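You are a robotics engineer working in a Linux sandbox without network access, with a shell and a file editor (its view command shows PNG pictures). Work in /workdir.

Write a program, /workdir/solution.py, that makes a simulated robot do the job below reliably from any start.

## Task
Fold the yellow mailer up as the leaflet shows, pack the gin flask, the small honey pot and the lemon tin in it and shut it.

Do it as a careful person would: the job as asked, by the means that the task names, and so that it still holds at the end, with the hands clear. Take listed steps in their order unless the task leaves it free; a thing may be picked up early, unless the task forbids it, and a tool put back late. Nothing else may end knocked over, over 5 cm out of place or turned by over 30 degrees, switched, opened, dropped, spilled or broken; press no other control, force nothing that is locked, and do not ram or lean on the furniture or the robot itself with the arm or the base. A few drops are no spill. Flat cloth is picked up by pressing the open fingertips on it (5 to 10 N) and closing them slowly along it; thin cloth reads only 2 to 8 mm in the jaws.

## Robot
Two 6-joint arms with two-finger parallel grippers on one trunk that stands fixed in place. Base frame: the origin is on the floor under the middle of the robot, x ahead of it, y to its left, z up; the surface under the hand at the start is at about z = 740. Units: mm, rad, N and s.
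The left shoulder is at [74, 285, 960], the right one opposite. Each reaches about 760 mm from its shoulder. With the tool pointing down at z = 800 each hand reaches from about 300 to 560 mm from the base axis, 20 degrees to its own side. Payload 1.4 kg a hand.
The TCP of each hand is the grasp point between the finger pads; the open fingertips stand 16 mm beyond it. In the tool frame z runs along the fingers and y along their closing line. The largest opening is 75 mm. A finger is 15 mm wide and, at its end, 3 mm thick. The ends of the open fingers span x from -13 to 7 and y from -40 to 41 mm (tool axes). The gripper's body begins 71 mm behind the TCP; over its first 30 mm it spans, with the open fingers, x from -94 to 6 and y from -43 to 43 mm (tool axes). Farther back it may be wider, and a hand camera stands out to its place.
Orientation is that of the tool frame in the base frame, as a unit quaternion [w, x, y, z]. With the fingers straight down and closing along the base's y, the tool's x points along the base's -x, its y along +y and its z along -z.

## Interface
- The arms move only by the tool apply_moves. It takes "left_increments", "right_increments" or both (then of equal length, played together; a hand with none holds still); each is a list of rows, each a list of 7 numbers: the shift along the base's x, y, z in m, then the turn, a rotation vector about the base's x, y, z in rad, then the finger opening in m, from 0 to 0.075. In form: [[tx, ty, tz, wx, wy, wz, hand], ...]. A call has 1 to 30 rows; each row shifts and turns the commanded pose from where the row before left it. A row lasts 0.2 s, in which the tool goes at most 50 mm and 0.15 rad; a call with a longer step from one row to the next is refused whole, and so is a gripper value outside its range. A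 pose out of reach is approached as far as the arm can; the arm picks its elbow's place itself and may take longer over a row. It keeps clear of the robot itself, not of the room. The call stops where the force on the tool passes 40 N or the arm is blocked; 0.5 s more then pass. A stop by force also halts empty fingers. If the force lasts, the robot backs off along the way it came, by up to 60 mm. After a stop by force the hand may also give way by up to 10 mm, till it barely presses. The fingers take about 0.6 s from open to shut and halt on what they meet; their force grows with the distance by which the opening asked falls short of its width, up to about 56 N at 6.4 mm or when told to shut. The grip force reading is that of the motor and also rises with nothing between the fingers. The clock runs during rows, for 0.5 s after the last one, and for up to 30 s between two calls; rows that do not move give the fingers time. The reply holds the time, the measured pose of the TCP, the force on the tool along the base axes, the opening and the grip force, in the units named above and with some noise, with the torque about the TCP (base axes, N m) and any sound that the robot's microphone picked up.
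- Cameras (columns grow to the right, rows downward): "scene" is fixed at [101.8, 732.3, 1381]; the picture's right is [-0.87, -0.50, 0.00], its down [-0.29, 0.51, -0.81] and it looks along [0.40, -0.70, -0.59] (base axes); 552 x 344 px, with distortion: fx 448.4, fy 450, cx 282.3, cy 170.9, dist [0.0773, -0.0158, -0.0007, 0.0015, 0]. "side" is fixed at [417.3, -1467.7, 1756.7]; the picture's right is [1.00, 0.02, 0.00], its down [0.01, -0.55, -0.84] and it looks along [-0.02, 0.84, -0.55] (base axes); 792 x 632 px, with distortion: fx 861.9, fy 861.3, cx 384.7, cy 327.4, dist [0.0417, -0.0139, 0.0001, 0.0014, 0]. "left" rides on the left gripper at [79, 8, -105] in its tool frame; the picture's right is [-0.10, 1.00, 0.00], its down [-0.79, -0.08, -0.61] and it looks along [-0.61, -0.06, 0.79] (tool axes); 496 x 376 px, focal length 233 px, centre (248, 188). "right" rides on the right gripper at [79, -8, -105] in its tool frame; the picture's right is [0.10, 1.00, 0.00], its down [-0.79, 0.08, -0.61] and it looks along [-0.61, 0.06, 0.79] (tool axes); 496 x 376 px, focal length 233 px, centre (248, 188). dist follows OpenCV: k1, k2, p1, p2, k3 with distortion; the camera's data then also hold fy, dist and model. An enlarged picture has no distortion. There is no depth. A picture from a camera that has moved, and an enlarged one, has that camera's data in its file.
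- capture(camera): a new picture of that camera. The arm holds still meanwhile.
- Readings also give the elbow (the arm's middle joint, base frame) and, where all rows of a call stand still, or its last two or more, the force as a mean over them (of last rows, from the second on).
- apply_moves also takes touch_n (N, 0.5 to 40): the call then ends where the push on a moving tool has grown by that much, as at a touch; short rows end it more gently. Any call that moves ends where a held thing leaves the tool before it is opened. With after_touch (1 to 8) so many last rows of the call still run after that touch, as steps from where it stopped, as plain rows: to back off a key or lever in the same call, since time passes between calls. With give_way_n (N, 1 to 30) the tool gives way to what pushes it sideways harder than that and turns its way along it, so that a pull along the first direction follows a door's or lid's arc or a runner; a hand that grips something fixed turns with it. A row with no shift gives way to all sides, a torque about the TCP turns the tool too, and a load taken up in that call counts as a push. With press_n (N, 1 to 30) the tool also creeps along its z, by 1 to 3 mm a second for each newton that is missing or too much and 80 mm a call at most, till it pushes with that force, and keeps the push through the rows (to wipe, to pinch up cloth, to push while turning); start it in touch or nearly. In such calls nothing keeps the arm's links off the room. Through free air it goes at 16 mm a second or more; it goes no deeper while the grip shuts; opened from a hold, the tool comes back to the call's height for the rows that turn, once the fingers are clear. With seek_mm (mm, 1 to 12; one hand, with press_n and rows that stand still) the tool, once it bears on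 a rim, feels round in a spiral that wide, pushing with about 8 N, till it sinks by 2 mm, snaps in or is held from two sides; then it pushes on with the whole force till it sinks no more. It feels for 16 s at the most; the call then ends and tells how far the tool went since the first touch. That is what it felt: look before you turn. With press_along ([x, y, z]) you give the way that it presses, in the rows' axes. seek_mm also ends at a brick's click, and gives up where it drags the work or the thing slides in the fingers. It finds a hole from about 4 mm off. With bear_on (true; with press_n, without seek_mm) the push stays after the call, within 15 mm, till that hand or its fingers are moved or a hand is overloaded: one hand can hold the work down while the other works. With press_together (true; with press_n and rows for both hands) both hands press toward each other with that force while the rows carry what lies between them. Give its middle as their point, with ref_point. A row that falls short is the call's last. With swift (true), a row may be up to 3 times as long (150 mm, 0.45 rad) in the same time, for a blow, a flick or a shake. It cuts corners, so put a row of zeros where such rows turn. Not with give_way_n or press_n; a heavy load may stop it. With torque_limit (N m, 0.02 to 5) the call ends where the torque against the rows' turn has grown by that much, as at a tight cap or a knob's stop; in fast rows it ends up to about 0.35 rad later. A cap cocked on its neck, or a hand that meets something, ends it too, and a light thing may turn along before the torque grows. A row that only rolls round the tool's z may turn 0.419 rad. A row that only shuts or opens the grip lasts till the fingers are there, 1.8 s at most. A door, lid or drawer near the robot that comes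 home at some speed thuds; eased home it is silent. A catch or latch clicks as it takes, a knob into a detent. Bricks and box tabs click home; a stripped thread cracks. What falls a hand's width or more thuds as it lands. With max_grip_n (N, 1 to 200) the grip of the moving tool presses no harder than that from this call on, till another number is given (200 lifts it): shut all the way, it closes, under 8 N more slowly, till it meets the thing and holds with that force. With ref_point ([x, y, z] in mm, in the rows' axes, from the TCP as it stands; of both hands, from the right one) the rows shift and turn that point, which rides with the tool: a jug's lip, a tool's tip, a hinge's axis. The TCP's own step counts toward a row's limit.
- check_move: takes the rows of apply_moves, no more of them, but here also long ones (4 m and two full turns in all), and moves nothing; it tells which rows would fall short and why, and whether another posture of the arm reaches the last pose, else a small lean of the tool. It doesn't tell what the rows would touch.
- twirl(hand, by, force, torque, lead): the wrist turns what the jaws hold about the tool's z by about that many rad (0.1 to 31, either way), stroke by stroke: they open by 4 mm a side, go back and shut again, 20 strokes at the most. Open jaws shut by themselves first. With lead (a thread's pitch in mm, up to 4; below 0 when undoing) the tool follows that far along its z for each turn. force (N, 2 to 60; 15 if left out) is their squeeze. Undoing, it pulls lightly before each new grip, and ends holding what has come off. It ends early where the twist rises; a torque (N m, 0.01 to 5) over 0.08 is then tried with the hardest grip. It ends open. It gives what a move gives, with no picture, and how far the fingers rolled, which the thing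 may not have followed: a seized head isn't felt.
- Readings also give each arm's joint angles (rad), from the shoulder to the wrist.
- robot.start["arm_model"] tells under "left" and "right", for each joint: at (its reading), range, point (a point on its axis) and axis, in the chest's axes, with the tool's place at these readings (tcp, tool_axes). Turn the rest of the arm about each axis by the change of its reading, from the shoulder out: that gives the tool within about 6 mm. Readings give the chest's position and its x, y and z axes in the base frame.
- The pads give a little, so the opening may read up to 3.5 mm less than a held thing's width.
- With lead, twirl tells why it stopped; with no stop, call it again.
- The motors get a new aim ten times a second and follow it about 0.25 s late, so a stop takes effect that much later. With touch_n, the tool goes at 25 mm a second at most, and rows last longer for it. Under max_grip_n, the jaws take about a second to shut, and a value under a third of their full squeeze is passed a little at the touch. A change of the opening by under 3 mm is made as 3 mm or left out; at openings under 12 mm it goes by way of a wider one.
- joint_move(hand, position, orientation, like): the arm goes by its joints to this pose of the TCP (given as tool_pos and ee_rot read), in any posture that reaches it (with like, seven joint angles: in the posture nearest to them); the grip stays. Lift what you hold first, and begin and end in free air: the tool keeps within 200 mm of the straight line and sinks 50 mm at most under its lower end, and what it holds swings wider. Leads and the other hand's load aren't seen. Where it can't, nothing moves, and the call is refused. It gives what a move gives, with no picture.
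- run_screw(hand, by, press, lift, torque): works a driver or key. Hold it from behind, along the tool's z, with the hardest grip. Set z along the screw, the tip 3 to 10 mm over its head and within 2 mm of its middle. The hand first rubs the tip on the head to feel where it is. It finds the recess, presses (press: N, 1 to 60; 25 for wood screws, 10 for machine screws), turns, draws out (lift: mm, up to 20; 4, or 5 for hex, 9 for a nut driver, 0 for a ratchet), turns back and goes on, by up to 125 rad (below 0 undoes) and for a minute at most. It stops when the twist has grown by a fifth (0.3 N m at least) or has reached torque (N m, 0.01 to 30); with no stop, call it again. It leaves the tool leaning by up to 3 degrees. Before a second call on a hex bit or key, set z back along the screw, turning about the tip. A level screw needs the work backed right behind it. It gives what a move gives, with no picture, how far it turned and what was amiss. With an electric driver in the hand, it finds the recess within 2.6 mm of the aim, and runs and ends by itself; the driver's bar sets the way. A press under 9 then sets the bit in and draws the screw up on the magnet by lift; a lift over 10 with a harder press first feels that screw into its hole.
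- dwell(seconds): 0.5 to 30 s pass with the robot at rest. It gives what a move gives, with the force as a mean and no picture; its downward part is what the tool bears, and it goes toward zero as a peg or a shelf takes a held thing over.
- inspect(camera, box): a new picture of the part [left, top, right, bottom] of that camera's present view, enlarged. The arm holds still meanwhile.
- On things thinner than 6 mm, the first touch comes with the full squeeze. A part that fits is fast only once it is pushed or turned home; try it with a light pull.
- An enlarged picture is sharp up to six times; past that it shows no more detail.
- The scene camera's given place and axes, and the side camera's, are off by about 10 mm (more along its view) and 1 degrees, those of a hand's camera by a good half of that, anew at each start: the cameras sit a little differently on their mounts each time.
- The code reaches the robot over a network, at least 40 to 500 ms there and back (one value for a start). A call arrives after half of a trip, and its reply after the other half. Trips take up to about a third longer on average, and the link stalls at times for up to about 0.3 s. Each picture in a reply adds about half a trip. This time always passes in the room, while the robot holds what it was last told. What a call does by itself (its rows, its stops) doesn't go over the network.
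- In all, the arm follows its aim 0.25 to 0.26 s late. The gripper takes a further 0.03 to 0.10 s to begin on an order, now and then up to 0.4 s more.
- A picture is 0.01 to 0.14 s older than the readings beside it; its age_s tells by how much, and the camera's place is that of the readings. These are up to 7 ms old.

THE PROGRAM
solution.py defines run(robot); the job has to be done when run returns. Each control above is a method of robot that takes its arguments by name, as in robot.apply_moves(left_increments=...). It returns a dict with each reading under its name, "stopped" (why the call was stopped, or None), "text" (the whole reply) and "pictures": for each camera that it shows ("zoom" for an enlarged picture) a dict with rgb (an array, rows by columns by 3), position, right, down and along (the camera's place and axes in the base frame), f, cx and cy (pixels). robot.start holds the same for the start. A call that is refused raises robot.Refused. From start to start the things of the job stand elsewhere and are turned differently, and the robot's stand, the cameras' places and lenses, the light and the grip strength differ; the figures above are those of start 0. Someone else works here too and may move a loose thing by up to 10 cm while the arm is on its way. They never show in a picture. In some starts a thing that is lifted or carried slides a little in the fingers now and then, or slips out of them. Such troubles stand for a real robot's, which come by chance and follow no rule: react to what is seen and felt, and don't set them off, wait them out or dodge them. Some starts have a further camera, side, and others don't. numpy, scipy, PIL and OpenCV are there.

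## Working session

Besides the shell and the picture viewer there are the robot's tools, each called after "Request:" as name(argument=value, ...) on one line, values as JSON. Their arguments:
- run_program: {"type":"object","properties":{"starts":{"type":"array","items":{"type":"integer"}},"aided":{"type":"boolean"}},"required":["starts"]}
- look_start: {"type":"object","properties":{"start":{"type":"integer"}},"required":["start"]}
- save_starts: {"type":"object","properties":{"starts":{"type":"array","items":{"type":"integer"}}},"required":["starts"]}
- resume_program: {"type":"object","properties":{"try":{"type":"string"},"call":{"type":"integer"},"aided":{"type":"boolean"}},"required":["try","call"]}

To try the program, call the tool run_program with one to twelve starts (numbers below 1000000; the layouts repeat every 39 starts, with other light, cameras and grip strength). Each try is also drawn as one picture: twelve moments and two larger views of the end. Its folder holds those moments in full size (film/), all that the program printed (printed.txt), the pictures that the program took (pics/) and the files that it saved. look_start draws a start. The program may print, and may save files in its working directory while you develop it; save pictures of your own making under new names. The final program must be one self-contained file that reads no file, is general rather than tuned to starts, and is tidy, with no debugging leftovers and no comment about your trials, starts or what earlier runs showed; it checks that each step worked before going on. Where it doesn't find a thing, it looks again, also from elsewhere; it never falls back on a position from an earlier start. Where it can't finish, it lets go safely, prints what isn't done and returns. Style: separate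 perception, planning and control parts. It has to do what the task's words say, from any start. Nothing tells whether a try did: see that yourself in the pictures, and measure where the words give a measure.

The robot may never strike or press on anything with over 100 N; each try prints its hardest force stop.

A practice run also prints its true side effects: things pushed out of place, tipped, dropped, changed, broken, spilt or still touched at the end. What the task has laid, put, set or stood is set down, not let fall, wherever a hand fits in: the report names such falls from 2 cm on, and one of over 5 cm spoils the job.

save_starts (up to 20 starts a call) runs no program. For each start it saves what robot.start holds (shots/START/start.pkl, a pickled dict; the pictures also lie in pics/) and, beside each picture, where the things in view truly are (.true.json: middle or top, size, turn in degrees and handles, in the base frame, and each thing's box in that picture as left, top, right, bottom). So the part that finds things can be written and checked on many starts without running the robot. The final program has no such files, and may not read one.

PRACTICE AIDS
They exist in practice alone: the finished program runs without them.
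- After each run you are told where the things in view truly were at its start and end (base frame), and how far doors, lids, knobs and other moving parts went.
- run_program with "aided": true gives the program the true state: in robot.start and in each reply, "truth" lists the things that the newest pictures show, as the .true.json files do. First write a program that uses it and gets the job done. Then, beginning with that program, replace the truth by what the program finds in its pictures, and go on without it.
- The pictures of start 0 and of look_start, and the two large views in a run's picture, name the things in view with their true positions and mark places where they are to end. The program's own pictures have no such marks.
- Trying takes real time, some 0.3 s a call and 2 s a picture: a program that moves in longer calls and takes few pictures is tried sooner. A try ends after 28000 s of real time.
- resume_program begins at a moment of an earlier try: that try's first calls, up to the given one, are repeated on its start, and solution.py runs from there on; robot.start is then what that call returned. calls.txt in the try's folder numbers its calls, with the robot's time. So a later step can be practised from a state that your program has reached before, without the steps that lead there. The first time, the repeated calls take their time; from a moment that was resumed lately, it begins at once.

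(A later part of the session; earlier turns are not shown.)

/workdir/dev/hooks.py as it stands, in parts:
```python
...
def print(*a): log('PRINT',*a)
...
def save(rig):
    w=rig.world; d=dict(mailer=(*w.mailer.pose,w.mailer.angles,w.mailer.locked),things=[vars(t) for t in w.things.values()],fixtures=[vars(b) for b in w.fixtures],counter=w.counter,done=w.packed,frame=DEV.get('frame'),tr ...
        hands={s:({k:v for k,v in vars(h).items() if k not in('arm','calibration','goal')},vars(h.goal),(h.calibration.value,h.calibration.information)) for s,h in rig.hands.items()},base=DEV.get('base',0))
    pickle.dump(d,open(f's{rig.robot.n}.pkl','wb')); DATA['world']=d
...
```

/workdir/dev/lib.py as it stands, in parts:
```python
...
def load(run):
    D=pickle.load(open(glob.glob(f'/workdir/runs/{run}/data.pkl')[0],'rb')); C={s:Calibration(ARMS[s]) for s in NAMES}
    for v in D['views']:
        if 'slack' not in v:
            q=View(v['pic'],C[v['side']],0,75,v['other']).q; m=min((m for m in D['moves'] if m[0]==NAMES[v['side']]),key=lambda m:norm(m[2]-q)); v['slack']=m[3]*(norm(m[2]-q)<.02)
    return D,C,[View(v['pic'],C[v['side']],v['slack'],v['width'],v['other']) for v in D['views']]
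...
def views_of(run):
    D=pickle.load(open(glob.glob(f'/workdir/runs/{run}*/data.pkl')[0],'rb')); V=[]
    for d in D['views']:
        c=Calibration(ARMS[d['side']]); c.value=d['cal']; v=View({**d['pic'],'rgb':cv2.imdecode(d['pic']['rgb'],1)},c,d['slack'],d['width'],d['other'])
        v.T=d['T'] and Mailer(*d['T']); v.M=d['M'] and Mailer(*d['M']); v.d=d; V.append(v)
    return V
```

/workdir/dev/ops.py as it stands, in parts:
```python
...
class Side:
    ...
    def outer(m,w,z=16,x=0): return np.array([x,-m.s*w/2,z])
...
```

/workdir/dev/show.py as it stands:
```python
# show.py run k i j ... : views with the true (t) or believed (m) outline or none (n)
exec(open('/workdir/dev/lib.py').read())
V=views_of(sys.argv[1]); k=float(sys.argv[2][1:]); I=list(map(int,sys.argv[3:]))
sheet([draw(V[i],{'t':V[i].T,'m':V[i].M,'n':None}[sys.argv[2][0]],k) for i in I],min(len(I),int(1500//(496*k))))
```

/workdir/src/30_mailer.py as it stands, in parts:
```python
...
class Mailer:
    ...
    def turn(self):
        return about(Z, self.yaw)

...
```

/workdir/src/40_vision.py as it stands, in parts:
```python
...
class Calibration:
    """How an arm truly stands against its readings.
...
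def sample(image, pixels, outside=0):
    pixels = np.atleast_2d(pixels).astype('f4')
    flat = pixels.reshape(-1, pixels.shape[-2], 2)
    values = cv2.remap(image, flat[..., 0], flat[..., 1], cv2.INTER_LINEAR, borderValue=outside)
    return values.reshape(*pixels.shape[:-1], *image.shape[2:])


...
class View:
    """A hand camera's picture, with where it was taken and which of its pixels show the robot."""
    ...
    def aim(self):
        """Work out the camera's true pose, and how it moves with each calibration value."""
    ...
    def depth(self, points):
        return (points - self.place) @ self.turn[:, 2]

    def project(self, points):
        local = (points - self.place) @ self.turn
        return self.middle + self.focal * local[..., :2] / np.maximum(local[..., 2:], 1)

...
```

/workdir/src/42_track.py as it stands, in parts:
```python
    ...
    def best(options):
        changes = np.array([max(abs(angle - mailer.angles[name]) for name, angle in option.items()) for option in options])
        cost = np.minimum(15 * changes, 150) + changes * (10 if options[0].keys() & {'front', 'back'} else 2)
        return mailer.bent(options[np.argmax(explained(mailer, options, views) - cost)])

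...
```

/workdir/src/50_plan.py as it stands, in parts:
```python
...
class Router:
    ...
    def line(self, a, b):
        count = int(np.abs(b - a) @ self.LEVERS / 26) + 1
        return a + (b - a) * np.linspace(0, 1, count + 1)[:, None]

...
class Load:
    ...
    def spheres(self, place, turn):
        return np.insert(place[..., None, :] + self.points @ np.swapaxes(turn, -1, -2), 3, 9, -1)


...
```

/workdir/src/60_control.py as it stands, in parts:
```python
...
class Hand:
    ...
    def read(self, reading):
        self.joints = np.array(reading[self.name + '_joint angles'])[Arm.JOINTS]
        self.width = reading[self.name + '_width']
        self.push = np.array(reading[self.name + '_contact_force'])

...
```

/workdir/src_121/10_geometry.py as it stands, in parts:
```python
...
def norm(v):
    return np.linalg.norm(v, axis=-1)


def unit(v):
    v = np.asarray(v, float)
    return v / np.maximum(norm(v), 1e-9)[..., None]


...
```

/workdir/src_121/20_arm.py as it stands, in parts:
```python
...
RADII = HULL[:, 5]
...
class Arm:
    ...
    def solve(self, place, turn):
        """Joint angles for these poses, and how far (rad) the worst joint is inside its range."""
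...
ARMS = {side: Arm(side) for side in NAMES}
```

View /workdir/v/b.png

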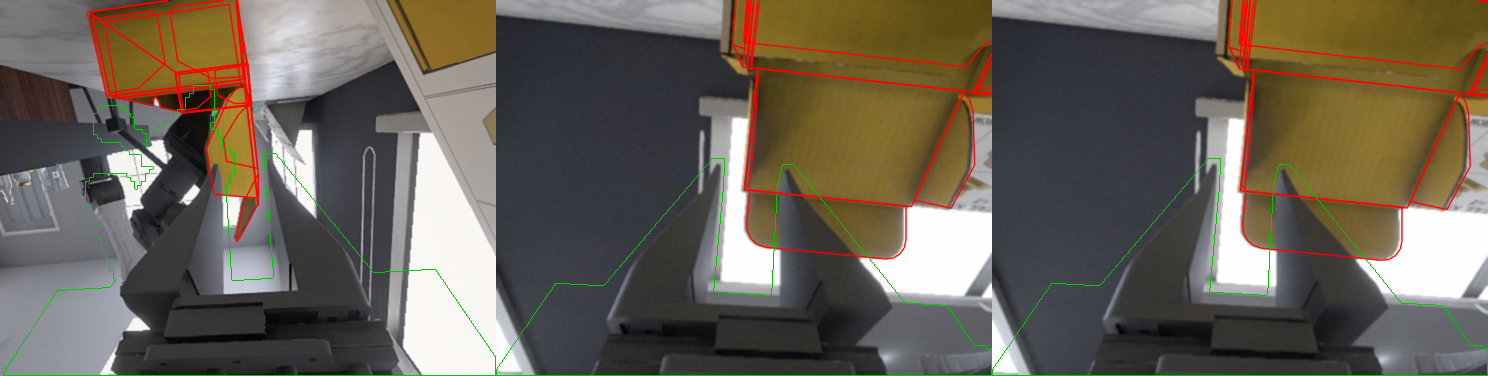

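```bash
cd /workdir && cat src/20_arm.py; sed -n 1,60p src/50_plan.py; python3 - <<'E'
import pickle
D=pickle.load(open('/workdir/runs/138_start142/data.pkl','rb'))
for m in D['moves'][:3]: print(m[0][:900]); print()
E
ls runs/138_start142/film
```

```text
# ======================================================================================
# Models: the robot
# ======================================================================================

TIP = 16.0
OPEN = 75.0
TRUNK = Block('trunk', vec(0, 0, 638), vec(150, 420, 200))


def hull_spheres():
    """Spheres round a hand and forearm: link, finger, x, y, z, radius, and pairs in y."""
    single = [(0, 0, -44, 0, -116, 30), (0, 0, -44, 0, -151, 31), (0, 0, -44, 0, -186, 32),
              (0, 0, 87, 0, -132, 18), (0, 0, 45, 0, -132, 8), (0, 0, 10, 0, -132, 8),
              (0, 0, -85, 0, -111, 14), (1, 0, 70, 0, -76, 34), (1, 0, 35, 0, -72, 30),
              (1, 0, 65, 0, -45, 32), (1, 0, -4, 0, -3, 47), (2, 0, -45, 0, 20, 45),
              (2, 0, -100, 0, 35, 42), (2, 0, -160, 0, 40, 42)]
    paired = [(0, 1, 0, 1, -5, 5), (0, 1, -3, 2, -15, 7), (0, 1, -8, 3, -26, 11), (0, 1, -12, 5, -51, 15),
              (0, 1, -45, 8, -61, 13), (0, 1, -85, 6, -71, 12), (0, 1, -5, 10, -74, 12),
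              (0, 0, -5, 28, -88, 15), (0, 0, -84, 30, -88, 15), (0, 0, -44, 28, -88, 15),
              (1, 0, 9, 8, 0, 42)]
    paired = np.array(paired, float)
    return np.vstack([single, paired, paired * [1, -1, 1, -1, 1, 1]])


HULL = hull_spheres()
RADII = HULL[:, 5]
FINGER = HULL[:, 1] != 0
GUARD = np.array([(x, s * y, z, 20.) for s in (1, -1) for x, y, z in
                  ((-1, 37, -13), (-1, 47, -50), (0, 54, -75), (-79, 55, -75), (-60, 43, -53))])
GUARDED = Block('guarded', vec(0, 0, 653), vec(156, 420, 200))


class Arm:
    """Closed-form kinematics of one arm. Poses are those of the point between the fingertips."""
    JOINTS = [0, 1, 3, 4, 5, 6]
    LOW = vec(-2.583, -1.536, 0.035, -1.536, 0.035, -2.059)
    HIGH = vec(3.019, 2.059, 3.054, 1.536, 3.107, 2.059)
    UPPER, FORE, BEND, WRIST = 264.0, np.hypot(60, 245), np.arctan2(60, 245), 74.0
    HAND = vec(44, 0, 166.35 + TIP)

    def __init__(self, side):
        self.side = side
        self.name = NAMES[side]
        self.foot = vec(60, -300 * side, 960)
        self.flange = about(X, -90 * side)
        mount = axes(vec(-0.6092, 0.0596 * side, 0.7907), vec(0.0973 * side, 0.9953, 0))
        self.camera = vec(79.3, -7.8 * side, -104 - TIP), mount
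        self.guard = np.vstack([GUARD, (85, -8 * side, -139, 25)])

    def chain(self, q):
        """Fingertip place and axes, and a point on and the direction of each joint's axis."""
        q = np.asarray(q, float)
        plane = spin(Z, self.side * q[..., 0])
        out, across = plane[..., 0], plane[..., 1]

        def link(length, angle):
            return length * (out * np.sin(angle)[..., None] + Z * np.cos(angle)[..., None])

        shoulder = self.foot + 20 * out
        elbow = shoulder + link(self.UPPER, q[..., 1])
        knuckle = elbow + link(self.FORE, q[..., 1] + q[..., 2] - self.BEND)
        wrist = knuckle + link(self.WRIST, q[..., 1:4].sum(-1))
        head = plane @ spin(Y, q[..., 1:4].sum(-1))
        hand = head @ spin(X, self.side * q[..., 4])
        turn = hand @ spin(Y, q[..., 5]) @ self.flange
        points = np.stack([shoulder - 20 * out, shoulder, elbow, knuckle, wrist, wrist], -2)
        directions = np.stack([self.side * plane[..., 2], across, across, across,
                               self.side * head[..., 0], hand[..., 1]], -2)
        return wrist + turn @ self.HAND, turn, points, directions

    def pose(self, q):
        return self.chain(q)[:2]

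    def solve(self, place, turn):
        """Joint angles for these poses, and how far (rad) the worst joint is inside its range."""
        wrist = place - turn @ self.HAND - self.foot
        heading = np.arctan2(wrist[..., 1], wrist[..., 0])
        m = spin(Z, -heading) @ turn @ self.flange.T
        pitch = np.arctan2(self.side * m[..., 0, 1], self.side * m[..., 2, 1])
        roll = np.arctan2(self.side * m[..., 1, 0], -self.side * m[..., 1, 2])
        out = norm(wrist[..., :2]) - 20 - self.WRIST * np.sin(pitch)
        up = wrist[..., 2] - self.WRIST * np.cos(pitch)
        stretch = (out ** 2 + up ** 2 - self.UPPER ** 2 - self.FORE ** 2) / (2 * self.UPPER * self.FORE)
        bend = np.arccos(np.clip(stretch, -1, 1))
        lean = np.arctan2(out, up) - np.arctan2(self.FORE * np.sin(bend), self.UPPER + self.FORE * np.cos(bend))
        nod = (pitch - lean - bend - self.BEND + np.pi) % (2 * np.pi) - np.pi
        q = np.stack([self.side * heading, lean, bend + self.BEND, nod,
                      np.arccos(np.clip(m[..., 1, 1], -1, 1)), roll], -1)
        room = np.minimum(q - self.LOW, self.HIGH - q).min(-1)
        return q, np.minimum(np.minimum(room, 3 * (0.99 - stretch)), np.sin(q[..., 4]) - 0.15)

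    def levers(self, q, point=None):
        """How each joint moves a point of the hand (by default the fingertips), in mm per rad."""
        place, _, points, directions = self.chain(q)
        return np.cross(directions, (place if point is None else point)[..., None, :] - points)

    def spheres(self, q, width):
        """Centres of the hull spheres."""
        place, turn, points, directions = self.chain(q)
        across = directions[..., 3, :]
        links = [(place, turn)]
        for along in (-self.side * directions[..., 4, :], unit(points[..., 3, :] - points[..., 2, :])):
            links.append((points[..., 3, :], np.stack([along, across, np.cross(along, across)], -1)))
        local = HULL[:, 2:5] + np.asarray(width, float)[..., None, None] / 2 * HULL[:, 1:2] * Y
        link = HULL[:, 0].astype(int)
        origins, turns = np.stack([a for a, _ in links], -2), np.stack([b for _, b in links], -3)
        return origins[..., link, :] + (turns[..., link, :, :] @ local[..., None])[..., 0]


ARMS = {side: Arm(side) for side in NAMES}


# ======================================================================================
# Planning: what stands where, and free ways between
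# ======================================================================================

@dataclass
class World:
    """All that is known about the counter."""
    mailer: Mailer = None
    things: dict = field(default_factory=dict)
    fixtures: list = field(default_factory=list)
    counter: tuple = (150., 900., -700., 700.)
    packed: dict = field(default_factory=dict)
    slipped: dict = field(default_factory=dict)

    def unpacked(self):
        return [name for name in SIZES if name not in self.packed]

    def on_counter(self, points, margin):
        front, back, right, left = self.counter
        x, y = points[..., 0], points[..., 1]
        return (x > front + margin) & (x < back - margin) & (y > right + margin) & (y < left - margin)

    def solids(self, mailer=True, but=None):
        blocks = self.fixtures + [thing.block() for name, thing in self.things.items() if name != but]
        return blocks + (self.mailer.blocks() if mailer and self.mailer else [])


def clearance(centres, radii, blocks):
    """For each set of spheres, the gap to the nearest block."""
    if not blocks:
        return np.full(centres.shape[:-2], 1e3)
    turns = np.array([block.turn for block in blocks], 'f4')
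    origins = np.array([block.centre @ block.turn for block in blocks], 'f4').ravel()
    halves = np.array([block.half for block in blocks], 'f4').ravel()
    local = centres.reshape(-1, 3).astype('f4') @ np.hstack(turns) - origins
    outside = np.maximum(np.abs(local) - halves, 0).reshape(*centres.shape[:-1], -1, 3)
    return (np.sqrt(np.einsum('...i,...i', outside, outside).min(-1)) - radii).min(-1)


def arm_gap(a, b):
    """The gap between the hulls of the two arms, less what the robot keeps free round the wrists."""
    radii = RADII + 11 * (HULL[:, 0] > 0)
    squares = (a * a).sum(-1)[..., :, None] + (b * b).sum(-1)[..., None, :] - 2 * a @ np.swapaxes(b, -1, -2)
    return (np.sqrt(np.maximum(squares, 0)) - radii[:, None] - radii).min((-1, -2))


def body_gap(arm, q):
    """At these joint readings, the hand's gap to the zones round trunk and shoulder that the robot keeps it out of."""
    place, turn = arm.pose(q)
    centres, radii = place[..., None, :] + arm.guard[:, :3] @ np.swapaxes(turn, -1, -2), arm.guard[:, 3]
    column = (norm(centres[..., :2] - arm.foot[:2]) - radii).min(-1) - 88
    return np.minimum(column, clearance(centres, radii, [GUARDED]) - 5)


def counter_gap(centres):
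    """How far all of a hand but its fingers is above the counter."""
    return (centres[..., ~FINGER, 2] - RADII[~FINGER]).min(-1) - TABLE - 2


clock: 666.1
left_tool_pos: [341.2, 46.9, 972.4]
left_ee_rot: [0.167, 0.567, 0.797, -0.125]
left_contact_force: [0.7, -0.1, 0.3]
left_wrist_torque: [0.02, 0.0, -0.01]
left_width: 74.8
left_gripper_force: 0.0
left_joint angles: [0.691, 0.22, 0.0, 1.616, 0.949, 1.349, -0.506]
left_elbow: [119.8, 251.0, 1218.1]
right_tool_pos: [483.4, -201.7, 843.0]
right_ee_rot: [-0.022, -0.086, 0.996, -0.004]
right_contact_force: [-1.7, -0.2, 1.5]
right_wrist_torque: [-0.02, 0.13, -0.01]
right_width: 30.3
right_gripper_force: 0.1
right_joint angles: [0.223, 0.976, 0.0, 0.941, 1.271, 1.573, 0.052]
right_elbow: [293.2, -247.1, 1107.9]
right joints allow a turn about the tool's z of: [2.094, -2.094]
the right forearm leant on something, up to 43 N
chest position: [0.2, 0.0, 959.9]
chest axes: [[1.0, 0.0001, 0.0], [-0.0001, 1.0, 0.0], [0.0, 0.0, 1.0]]
hardest press of base, trunk or arm so far: 43 N
stops so 

clock: 700.3
left_tool_pos: [342.2, 48.4, 972.8]
left_ee_rot: [0.165, 0.568, 0.796, -0.126]
left_contact_force: [0.4, 0.3, 0.0]
left_wrist_torque: [-0.02, 0.02, -0.01]
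left_width: 74.8
left_gripper_force: 0.1
left_joint angles: [0.686, 0.22, 0.0, 1.613, 0.953, 1.344, -0.515]
left_elbow: [120.0, 251.1, 1217.9]
right_tool_pos: [482.7, -200.5, 837.9]
right_ee_rot: [-0.024, -0.087, 0.996, -0.006]
right_contact_force: [-2.7, -1.0, 2.4]
right_wrist_torque: [-0.01, 0.11, -0.02]
right_width: 30.3
right_gripper_force: 0.1
right_joint angles: [0.227, 0.981, 0.0, 0.953, 1.255, 1.576, 0.052]
right_elbow: [293.2, -246.1, 1107.0]
right joints allow a turn about the tool's z of: [2.094, -2.094]
the right forearm leant on something, up to 44 N
chest position: [0.0, -0.0, 960.1]
chest axes: [[1.0, 0.0001, 0.0], [-0.0001, 1.0, 0.0], [0.0, 0.0, 1.0]]
hardest press of base, trunk or arm so far: 43 N
stops s

clock: 735.0
left_tool_pos: [342.1, 49.6, 971.6]
left_ee_rot: [0.165, 0.567, 0.797, -0.124]
left_contact_force: [0.1, -0.2, -0.5]
left_wrist_torque: [-0.01, 0.0, -0.01]
left_width: 74.8
left_gripper_force: 0.0
left_joint angles: [0.684, 0.218, 0.0, 1.62, 0.949, 1.347, -0.511]
left_elbow: [119.9, 251.3, 1218.1]
right_tool_pos: [479.9, -200.0, 836.9]
right_ee_rot: [-0.03, -0.091, 0.995, -0.006]
right_contact_force: [0.6, -0.4, 1.5]
right_wrist_torque: [-0.03, 0.04, 0.05]
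right_width: 30.3
right_gripper_force: 0.1
right_joint angles: [0.23, 0.986, 0.0, 0.953, 1.265, 1.576, 0.047]
right_elbow: [294.0, -245.2, 1105.9]
right joints allow a turn about the tool's z of: [2.094, -2.094]
the right forearm leant on something, up to 44 N
chest position: [0.1, 0.1, 960.0]
chest axes: [[1.0, 0.0002, 0.0], [-0.0002, 1.0, 0.0], [0.0, 0.0, 1.0]]
hardest press of base, trunk or arm so far: 44 N
stops so fa

00_0s.png
01_34s.png
02_71s.png
03_98s.png
04_139s.png
05_181s.png
06_241s.png
07_299s.png
08_381s.png
09_477s.png
10_620s.png
11_761s.png
```

View /workdir/runs/138_start142/film.png

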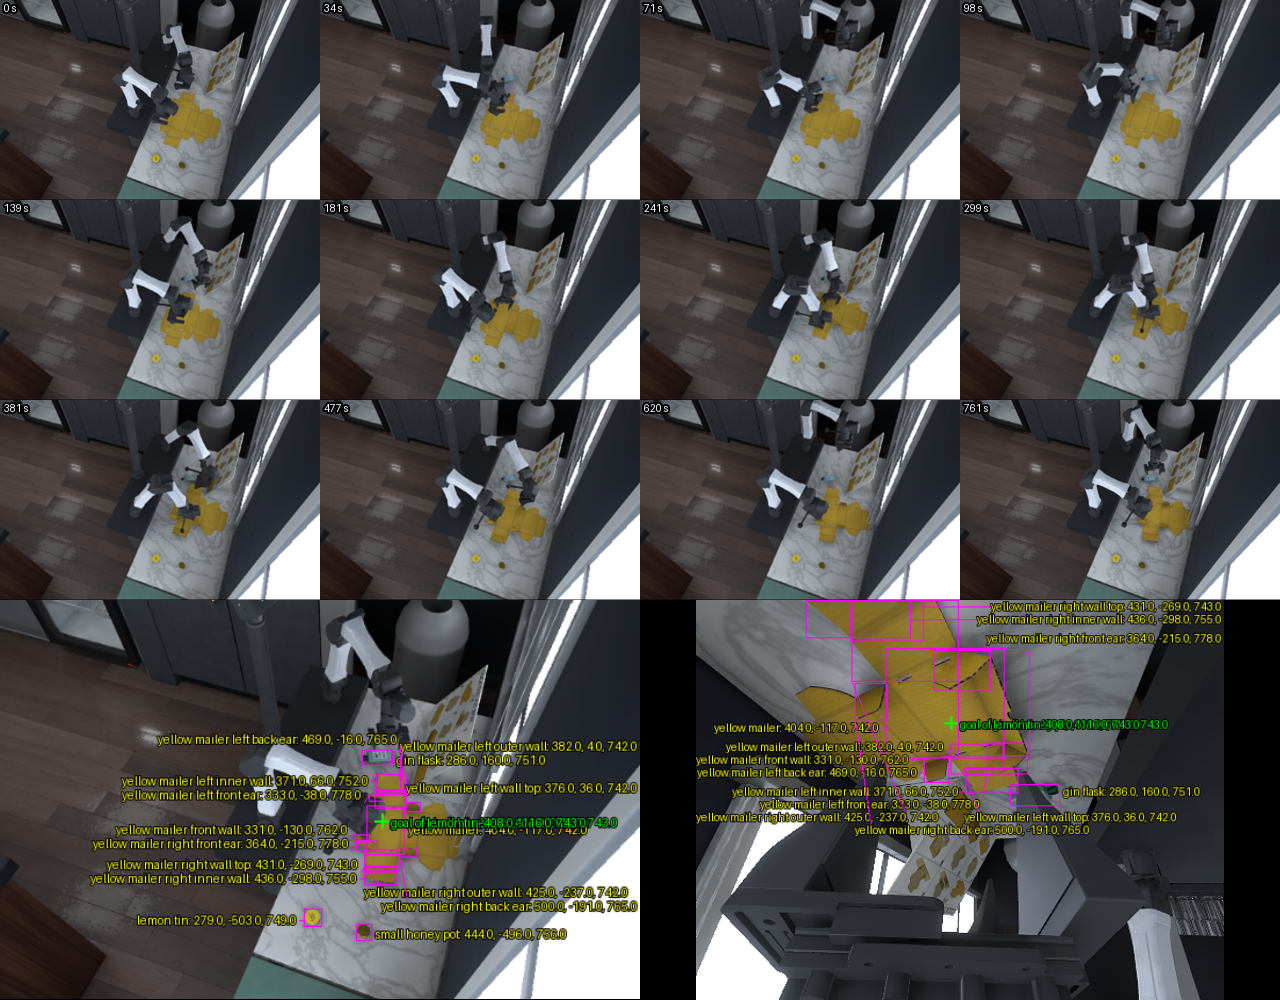

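```bash
cd /workdir && ls runs/138_start142/pics | head -9; cat runs/138_start142/pics/000_scene.json | head -c 400; echo; cat runs/136_start103/pics/000_scene.json | head -c 300; echo; grep SURVEY runs/138_start142/log.txt runs/136_start103/log.txt; grep -n "STOP" runs/138_start142/log.txt | cut -c1-200; python3 dev/show.py 138_start142 n1.0 65 66 67 68 69 70
```

```text
000_left.json
000_left.png
000_right.json
000_right.png
000_scene.json
000_scene.png
000_side.json
000_side.png
004_left.json
{"position": [545.3, -1026.3, 2327.8], "right": [0.9384, 0.3455, 0.0], "down": [0.2929, -0.7954, -0.5306], "along": [-0.1833, 0.4979, -0.8476], "f": 458.5, "cx": 282.3, "cy": 170.9, "fy": 460.2, "dist": [0.0773, -0.0158, -0.0007, 0.0015, 0], "model": "radial", "age_s": 0.131}
{"position": [535.6, -821.5, 1489.2], "right": [0.8788, 0.4773, 0.0], "down": [0.3383, -0.6229, -0.7054], "along": [-0.3367, 0.6199, -0.7088], "f": 355.2, "cx": 282.3, "cy": 170.9, "fy": 356.4, "dist": [0.0773, -0.0158, -0.0007, 0.0015, 0], "model": "radial", "age_s": 0.037}
runs/138_start142/log.txt:45 SURVEY [ 335.5 -172.7  -89.5] [ 155.  698. -654.  492.] [array([440.7,  59. ])] flask:[290. 157.]e3 pot:[ 448. -494.]e2 tin:[ 283. -501.]e2
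runs/136_start103/log.txt:45 SURVEY [ 335.5 -173.   -89.6] [ 155.  698. -654.  492.] [array([441.3,  58.7])] flask:[292. 158.]e2 pot:[ 448. -495.]e2 tin:[ 283. -501.]e2
51:258 STOP in row 4 (right hand): the arm was blocked (forearm on something ou [] pinch_ear:2065<relay:2121<stand_walls:2145<lock_first_side:2238
57:275 STOP in row 1 (right hand): the arm was blocked (forearm on something ou [] pinch_ear:2064<relay:2121<stand_walls:2145<lock_first_side:2238
63:293 STOP in row 1 (right hand): the arm was blocked (forearm on something ou [] pinch_ear:2064<relay:2121<stand_walls:2145<lock_first_side:2238
66:300 STOP in row 3 (right hand): the arm was blocked; the commanded pose is n [] step_back:1915<take_stock:1923<take_stock:122
```

View /workdir/v/a.png

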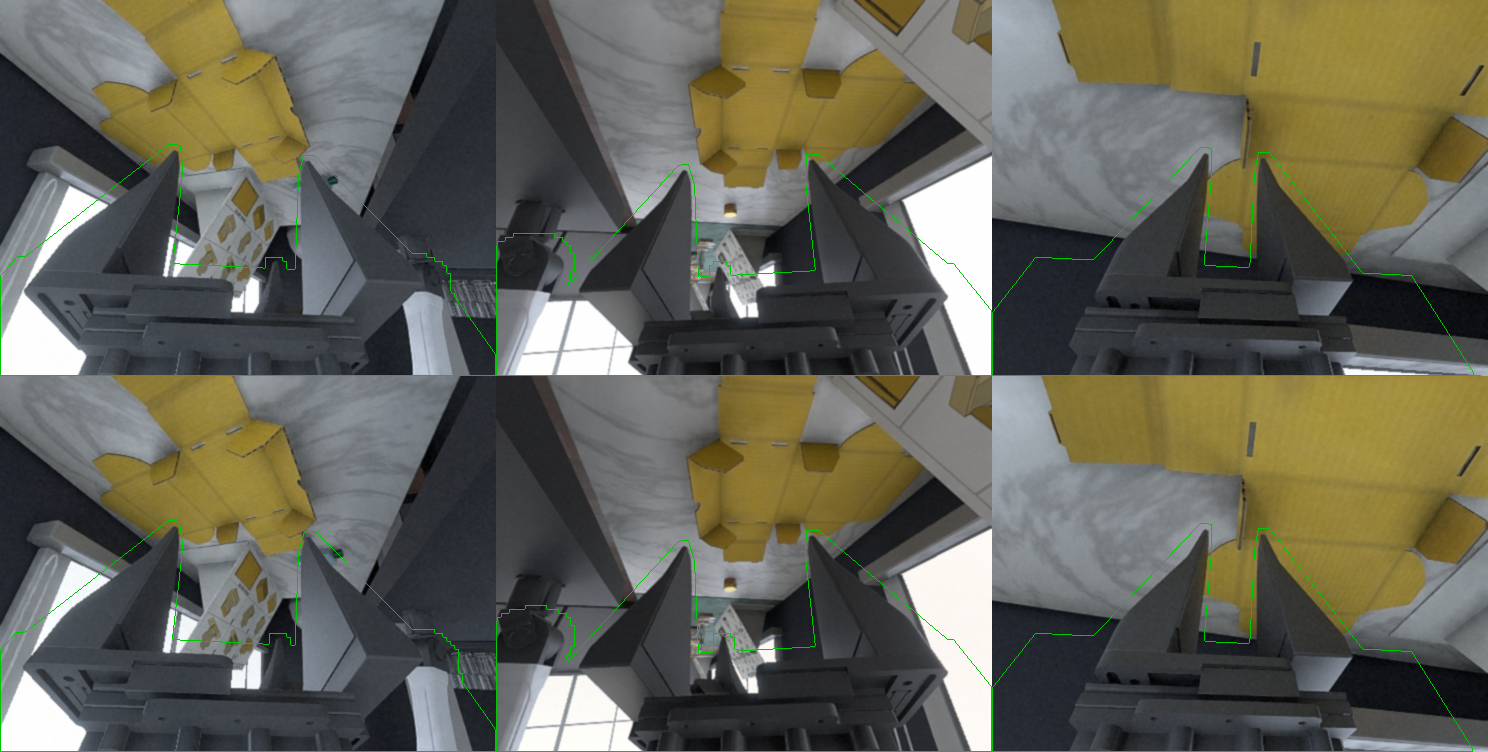

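```bash
cd /workdir && cat > /tmp/c.py <<'E'
exec(open('/workdir/dev/lib.py').read())
for d in sorted(sum((glob.glob(f'/workdir/runs/{r}_start*') for r in (129,131,136,138)),[])):
    D=pickle.load(open(d+'/data.pkl','rb')); best=(0,)
    back=D['world']['counter'][1]
    for c in D['cmd']:
        S=ARMS[c[1]].spheres(c[4],30); x=S[:,0]+RADII; x[S[:,2]<850]=0; k=x.argmax()
        if x[k]>best[0]: best=(x[k],k,S[k].round(),c[-1],c[0])
    print(d[-12:],int(d.split('start')[1])%39,'back %.0f gap %.0f'%(back,back-best[0]),best[1:])
E
python3 /tmp/c.py | sort -k6 -n | head -12; grep -n "def find_counter" -A28 src/45_find.py
```

```text
/131_start72 33 back 683 gap 22 (np.int64(7), array([ 627., -228.,  964.]), 'scoop', 64)
/129_start45 6 back 692 gap 50 (np.int64(7), array([608., -59., 949.]), 'pinch_ear', 236)
138_start140 23 back 731 gap 54 (np.int64(7), array([ 643., -195.,  959.]), 'pick', 49)
/131_start61 22 back 742 gap 58 (np.int64(30), array([672., -60., 882.]), 'let_go', 77)
136_start103 25 back 698 gap 59 (np.int64(7), array([ 605., -184.,  997.]), 'pinch_ear', 362)
138_start142 25 back 698 gap 60 (np.int64(7), array([ 604., -175.,  999.]), 'pinch_ear', 257)
/136_start77 38 back 734 gap 62 (np.int64(7), array([ 638., -141.,  949.]), 'pick', 75)
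/129_start53 14 back 728 gap 63 (np.int64(30), array([ 653., -110.,  857.]), 'pick', 109)
/129_start54 15 back 686 gap 68 (np.int64(7), array([584., 147., 936.]), 'scoop', 185)
138_start136 19 back 775 gap 69 (np.int64(7), array([ 672., -241.,  984.]), 'set_down', 75)
138_start119 2 back 742 gap 72 (np.int64(7), array([ 636., -132.,  939.]), 'pick', 74)
138_start152 35 back 695 gap 75 (np.int64(7), array([ 586.,  110., 1143.]), 'grip_tuck', 793)
6:def find_counter(views):
7-    """The counter's front and back (x) and its right and left ends (y), where the bright top stops."""
8-    xs, ys = np.arange(110, 930, 3.), np.arange(-720, 720, 3.)
9-    points = np.dstack([*np.meshgrid(xs, ys), np.full((len(ys), len(xs)), TABLE)])
10-    light, total = 0, 1e-9
11-    for view in views:
12-        pixels = view.project(points)
13-        weight = sample(view.seen, pixels) * (view.depth(points) > 50) * unit(view.place - points)[..., 2] ** 8
14-        light, total = light + weight * sample(view.light, pixels), total + weight
15-    light = np.ma.masked_array(light / total, total < 1e-3)
16-
17-    def rise(profile, places, allowed):
18-        """Where the profile first gets bright; without a clear step, the first place that was seen."""
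19-        seen = ~np.ma.getmaskarray(profile)
20-        profile = np.interp(np.arange(len(places)), np.flatnonzero(seen), profile[seen])
21-        steps = np.convolve(np.sqrt(profile), [1, 1, 1, 0, 0, 0, -1, -1, -1], 'same')
22-        steps = np.where(allowed, np.pad(steps[5:-5], 5), 0)
23-        return places[steps.argmax() if steps.max() > 4.5 else seen.argmax()]
24-
25-    front = max(TRUNK.half[0], rise(np.ma.median(light[np.abs(ys) < 400], 0), xs, (xs > 140) & (xs < 400)))
26-    back = rise(np.ma.median(light[(ys > -450) & (ys < -50)], 0)[::-1], xs[::-1], np.abs(xs[::-1] - front - 530) < 70)
27-    across = np.ma.median(light[:, (xs > front + 50) & (xs < front + 200)], 1)
28-    return front, min(back, front + 545), rise(across, ys, ys < -420), rise(across[::-1], ys[::-1], ys[::-1] > 420)
29-
30-
31-def find_leaflet(mailer, views):
32-    """The leaflet, by the row of three yellow boxes along its foot."""
33-    figures = [(u, w, 1) for u in range(22, 130, 13) for w in (21, 36, 61, 76)]
34-    figures += [(middle + u, w, 1) for middle in (210, 346) for u in (-42, -21, 0, 21, 42) for w in (42, 58)]
```

View /workdir/runs/138_start142/pics/000_side.png

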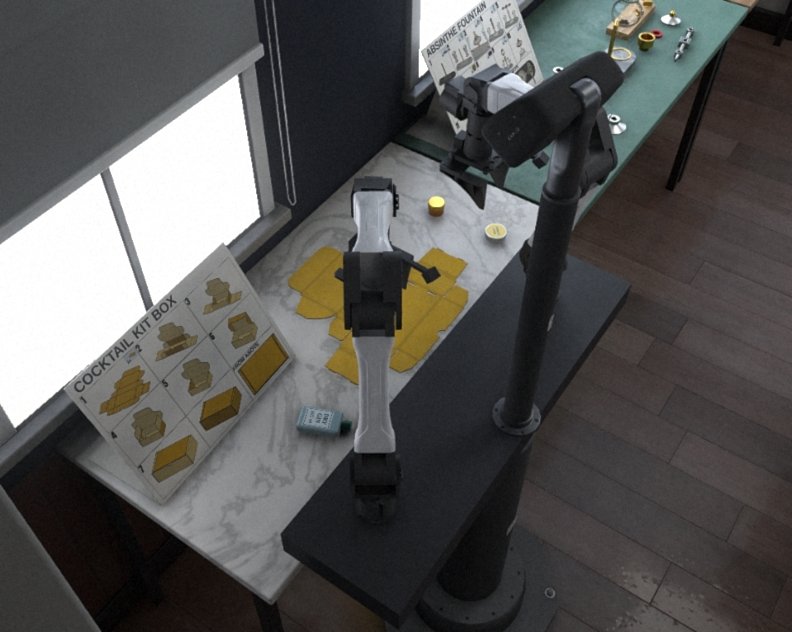

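```bash
cd /workdir && python3 - <<'E'
exec(open('/workdir/dev/lib.py').read())
V=views_of('138_start142')
# search views that see the wall region around the sill
P=np.array([(660,-200,980.),(660,0,980.),(660,-300,980)])
out=[]
for i,v in enumerate(V):
    px=v.project(P); d=v.depth(P)
    ok=(d>50)&(px[:,0]>5)&(px[:,0]<490)&(px[:,1]>5)&(px[:,1]<370)
    if ok[0] and sample(v.seen,px[:1])[0]>.5: out.append((i,v.place.round(),px[0].round()))
for o in out: print(o)
E
python3 - <<'E'
from PIL import Image
a=Image.open('/workdir/runs/138_start142/pics/000_side.png').crop((180,140,340,300)).resize((640,640),Image.BICUBIC)
b=Image.open('/workdir/runs/138_start142/pics/000_scene.png').crop((340,120,500,280)).resize((640,640),Image.BICUBIC)
c=Image.new('RGB',(1280,640)); c.paste(a,(0,0)); c.paste(b,(640,0)); c.save('/workdir/v/a.png')
E
```

```text
(3, array([ 215.,  278., 1074.]), array([ 27., 262.]))
(5, array([ 216., -278., 1074.]), array([270., 250.]))
(46, array([ 271., -414., 1037.]), array([  6., 251.]))
```

View /workdir/v/a.png

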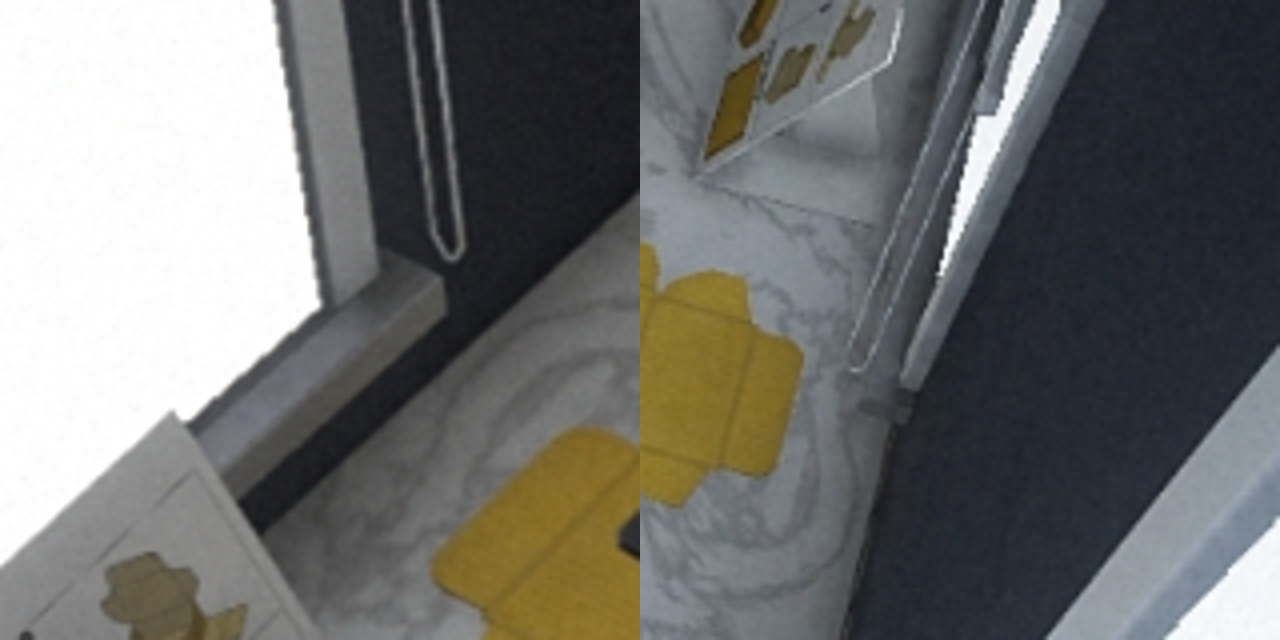

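```bash
cd /workdir && python3 - <<'E'
import json,numpy as np,cv2
def ray(f,px):
    j=json.load(open(f)); K=np.array([[j['f'],0,j['cx']],[0,j.get('fy',j['f']),j['cy']],[0,0,1]])
    u=cv2.undistortPoints(np.array([[px]],float),K,np.array(j['dist'],float))[0,0]
    d=np.array(j['right'])*u[0]+np.array(j['down'])*u[1]+j['along']; return np.array(j['position']),d/np.linalg.norm(d)
def tri(a,b):
    R=[ray('/workdir/runs/138_start142/pics/000_side.json',a),ray('/workdir/runs/138_start142/pics/000_scene.json',b)]
    A=sum(np.eye(3)-np.outer(d,d) for p,d in R); B=sum((np.eye(3)-np.outer(d,d))@p for p,d in R); x=np.linalg.solve(A,B)
    print(x.round(),[np.linalg.norm(np.cross(x-p,d)).round() for p,d in R])
S=lambda x,y:(180+x/4,140+y/4); C=lambda x,y:(340+(x-640)/4,120+y/4)
tri(S(443,279),C(858,397)); tri(S(380,245),C(912,408)); tri(S(452,262),C(857,373)); tri(S(435,560),C(770,475)); tri(S(443,315),C(860,412))
E
python3 dev/show.py 138_start142 n1.5 3 5
```

```text
[ 662. -213.  847.] [np.float64(8.0), np.float64(8.0)]
[ 707. -211.  852.] [np.float64(9.0), np.float64(9.0)]
[ 651. -206.  872.] [np.float64(11.0), np.float64(11.0)]
[ 641. -192.  630.] [np.float64(19.0), np.float64(19.0)]
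[ 667. -212.  818.] [np.float64(10.0), np.float64(10.0)]
```

View /workdir/v/a.png

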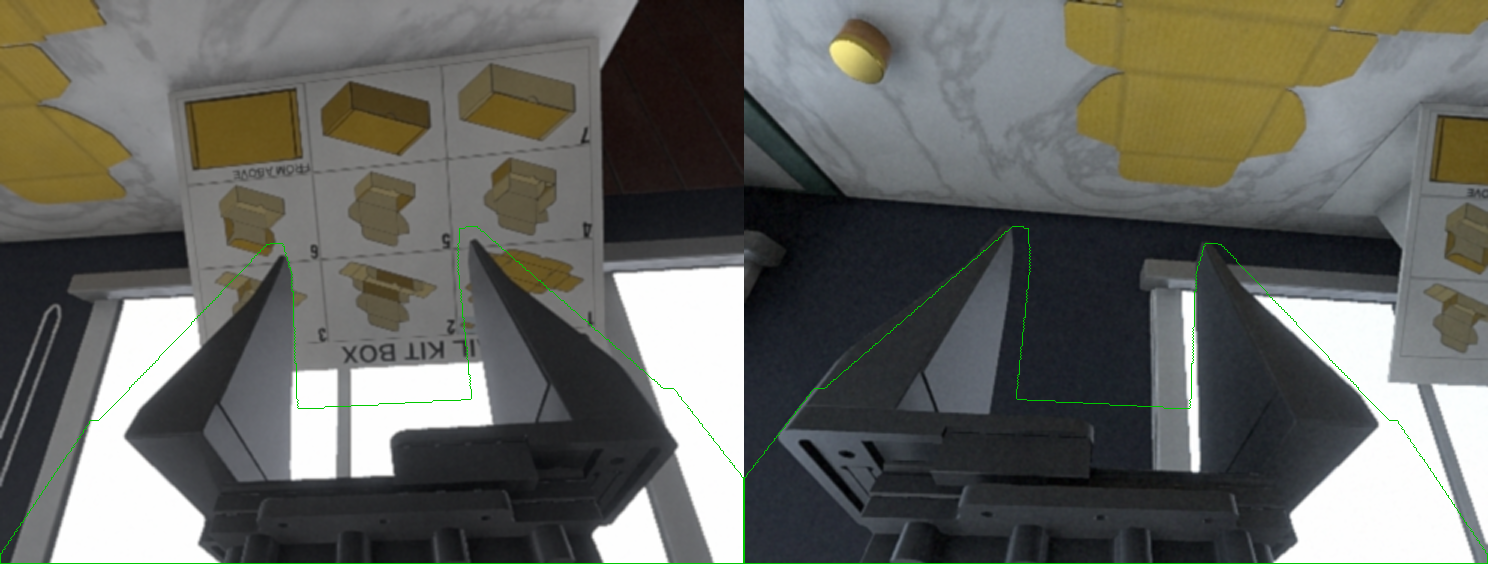

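```bash
cd /workdir && python3 - <<'E'
exec(open('/workdir/dev/lib.py').read())
V=views_of('138_start142')
cal={v.d['side']:v.d['cal'] for v in V[60:]}
def ray(v,px):
    v.calibration.value=cal[v.d['side']]; v.aim()
    d=unit(v.turn@np.r_[(np.array(px)-v.middle)/v.focal,1]); return v.place,d
def tri(a,b):
    R=[ray(V[3],np.array(a)/1.5),ray(V[5],(np.array(b)-(744,0))/1.5)]
    A=sum(np.eye(3)-np.outer(d,d) for p,d in R); B=sum((np.eye(3)-np.outer(d,d))@p for p,d in R); x=np.linalg.solve(A,B)
    print(x.round(),[norm(np.cross(x-p,d)).round() for p,d in R])
tri((70,277),(1141,260)); tri((68,293),(1141,277)); tri((79,303),(1150,290)); tri((172,95),(1421,105))
E
```

```text
[ 655. -201.  840.] [np.float64(0.0), np.float64(0.0)]
[ 660. -201.  864.] [np.float64(0.0), np.float64(0.0)]
[ 669. -186.  878.] [np.float64(1.0), np.float64(1.0)]
[450.  61. 744.] [np.float64(0.0), np.float64(0.0)]
```

```bash
cd /workdir && python3 - <<'E'
exec(open('/workdir/dev/lib.py').read())
ims=[]
for run in ('138_start142','138_start154','138_start136','138_start152','131_start72','129_start45'):
    D=pickle.load(open(f'/workdir/runs/{run}/data.pkl','rb')); C=D['world']['counter']; print(run,np.round(C))
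    cal={v['side']:v['cal'] for v in D['views']}
    for i in (3,5):
        e=D['views'][i]; c=Calibration(ARMS[e['side']]); c.value=cal[e['side']]; rgb=cv2.imdecode(e['pic']['rgb'],1); v=View({**e['pic'],'rgb':rgb},c,e['slack'],e['width'],e['other'])
        im=np.ascontiguousarray(rgb[...,::-1]); 
        for P,col in (([(C[1]-43,C[3]-693,840),(C[1]-43,C[3],840)],(0,0,255)),([(C[1]-55,C[3]-700,890),(C[1]-55,C[3]-700,1100)],(0,255,0))):
            a,b=v.project(np.array(P,float)); cv2.line(im,tuple(map(int,a)),tuple(map(int,b)),col,1)
        ims.append(im[110:350])
cv2.imwrite('/workdir/v/a.png',np.vstack([np.hstack(ims[k:k+3]) for k in range(0,12,3)]))
E
```

```text
138_start142 [ 155.  698. -654.  492.]
138_start154 [ 188.  731. -609.  546.]
138_start136 [ 230.  775. -483.  663.]
138_start152 [ 150.  695. -645.  498.]
131_start72 [ 150.  683. -558.  567.]
129_start45 [ 150.  692. -552.  597.]
```

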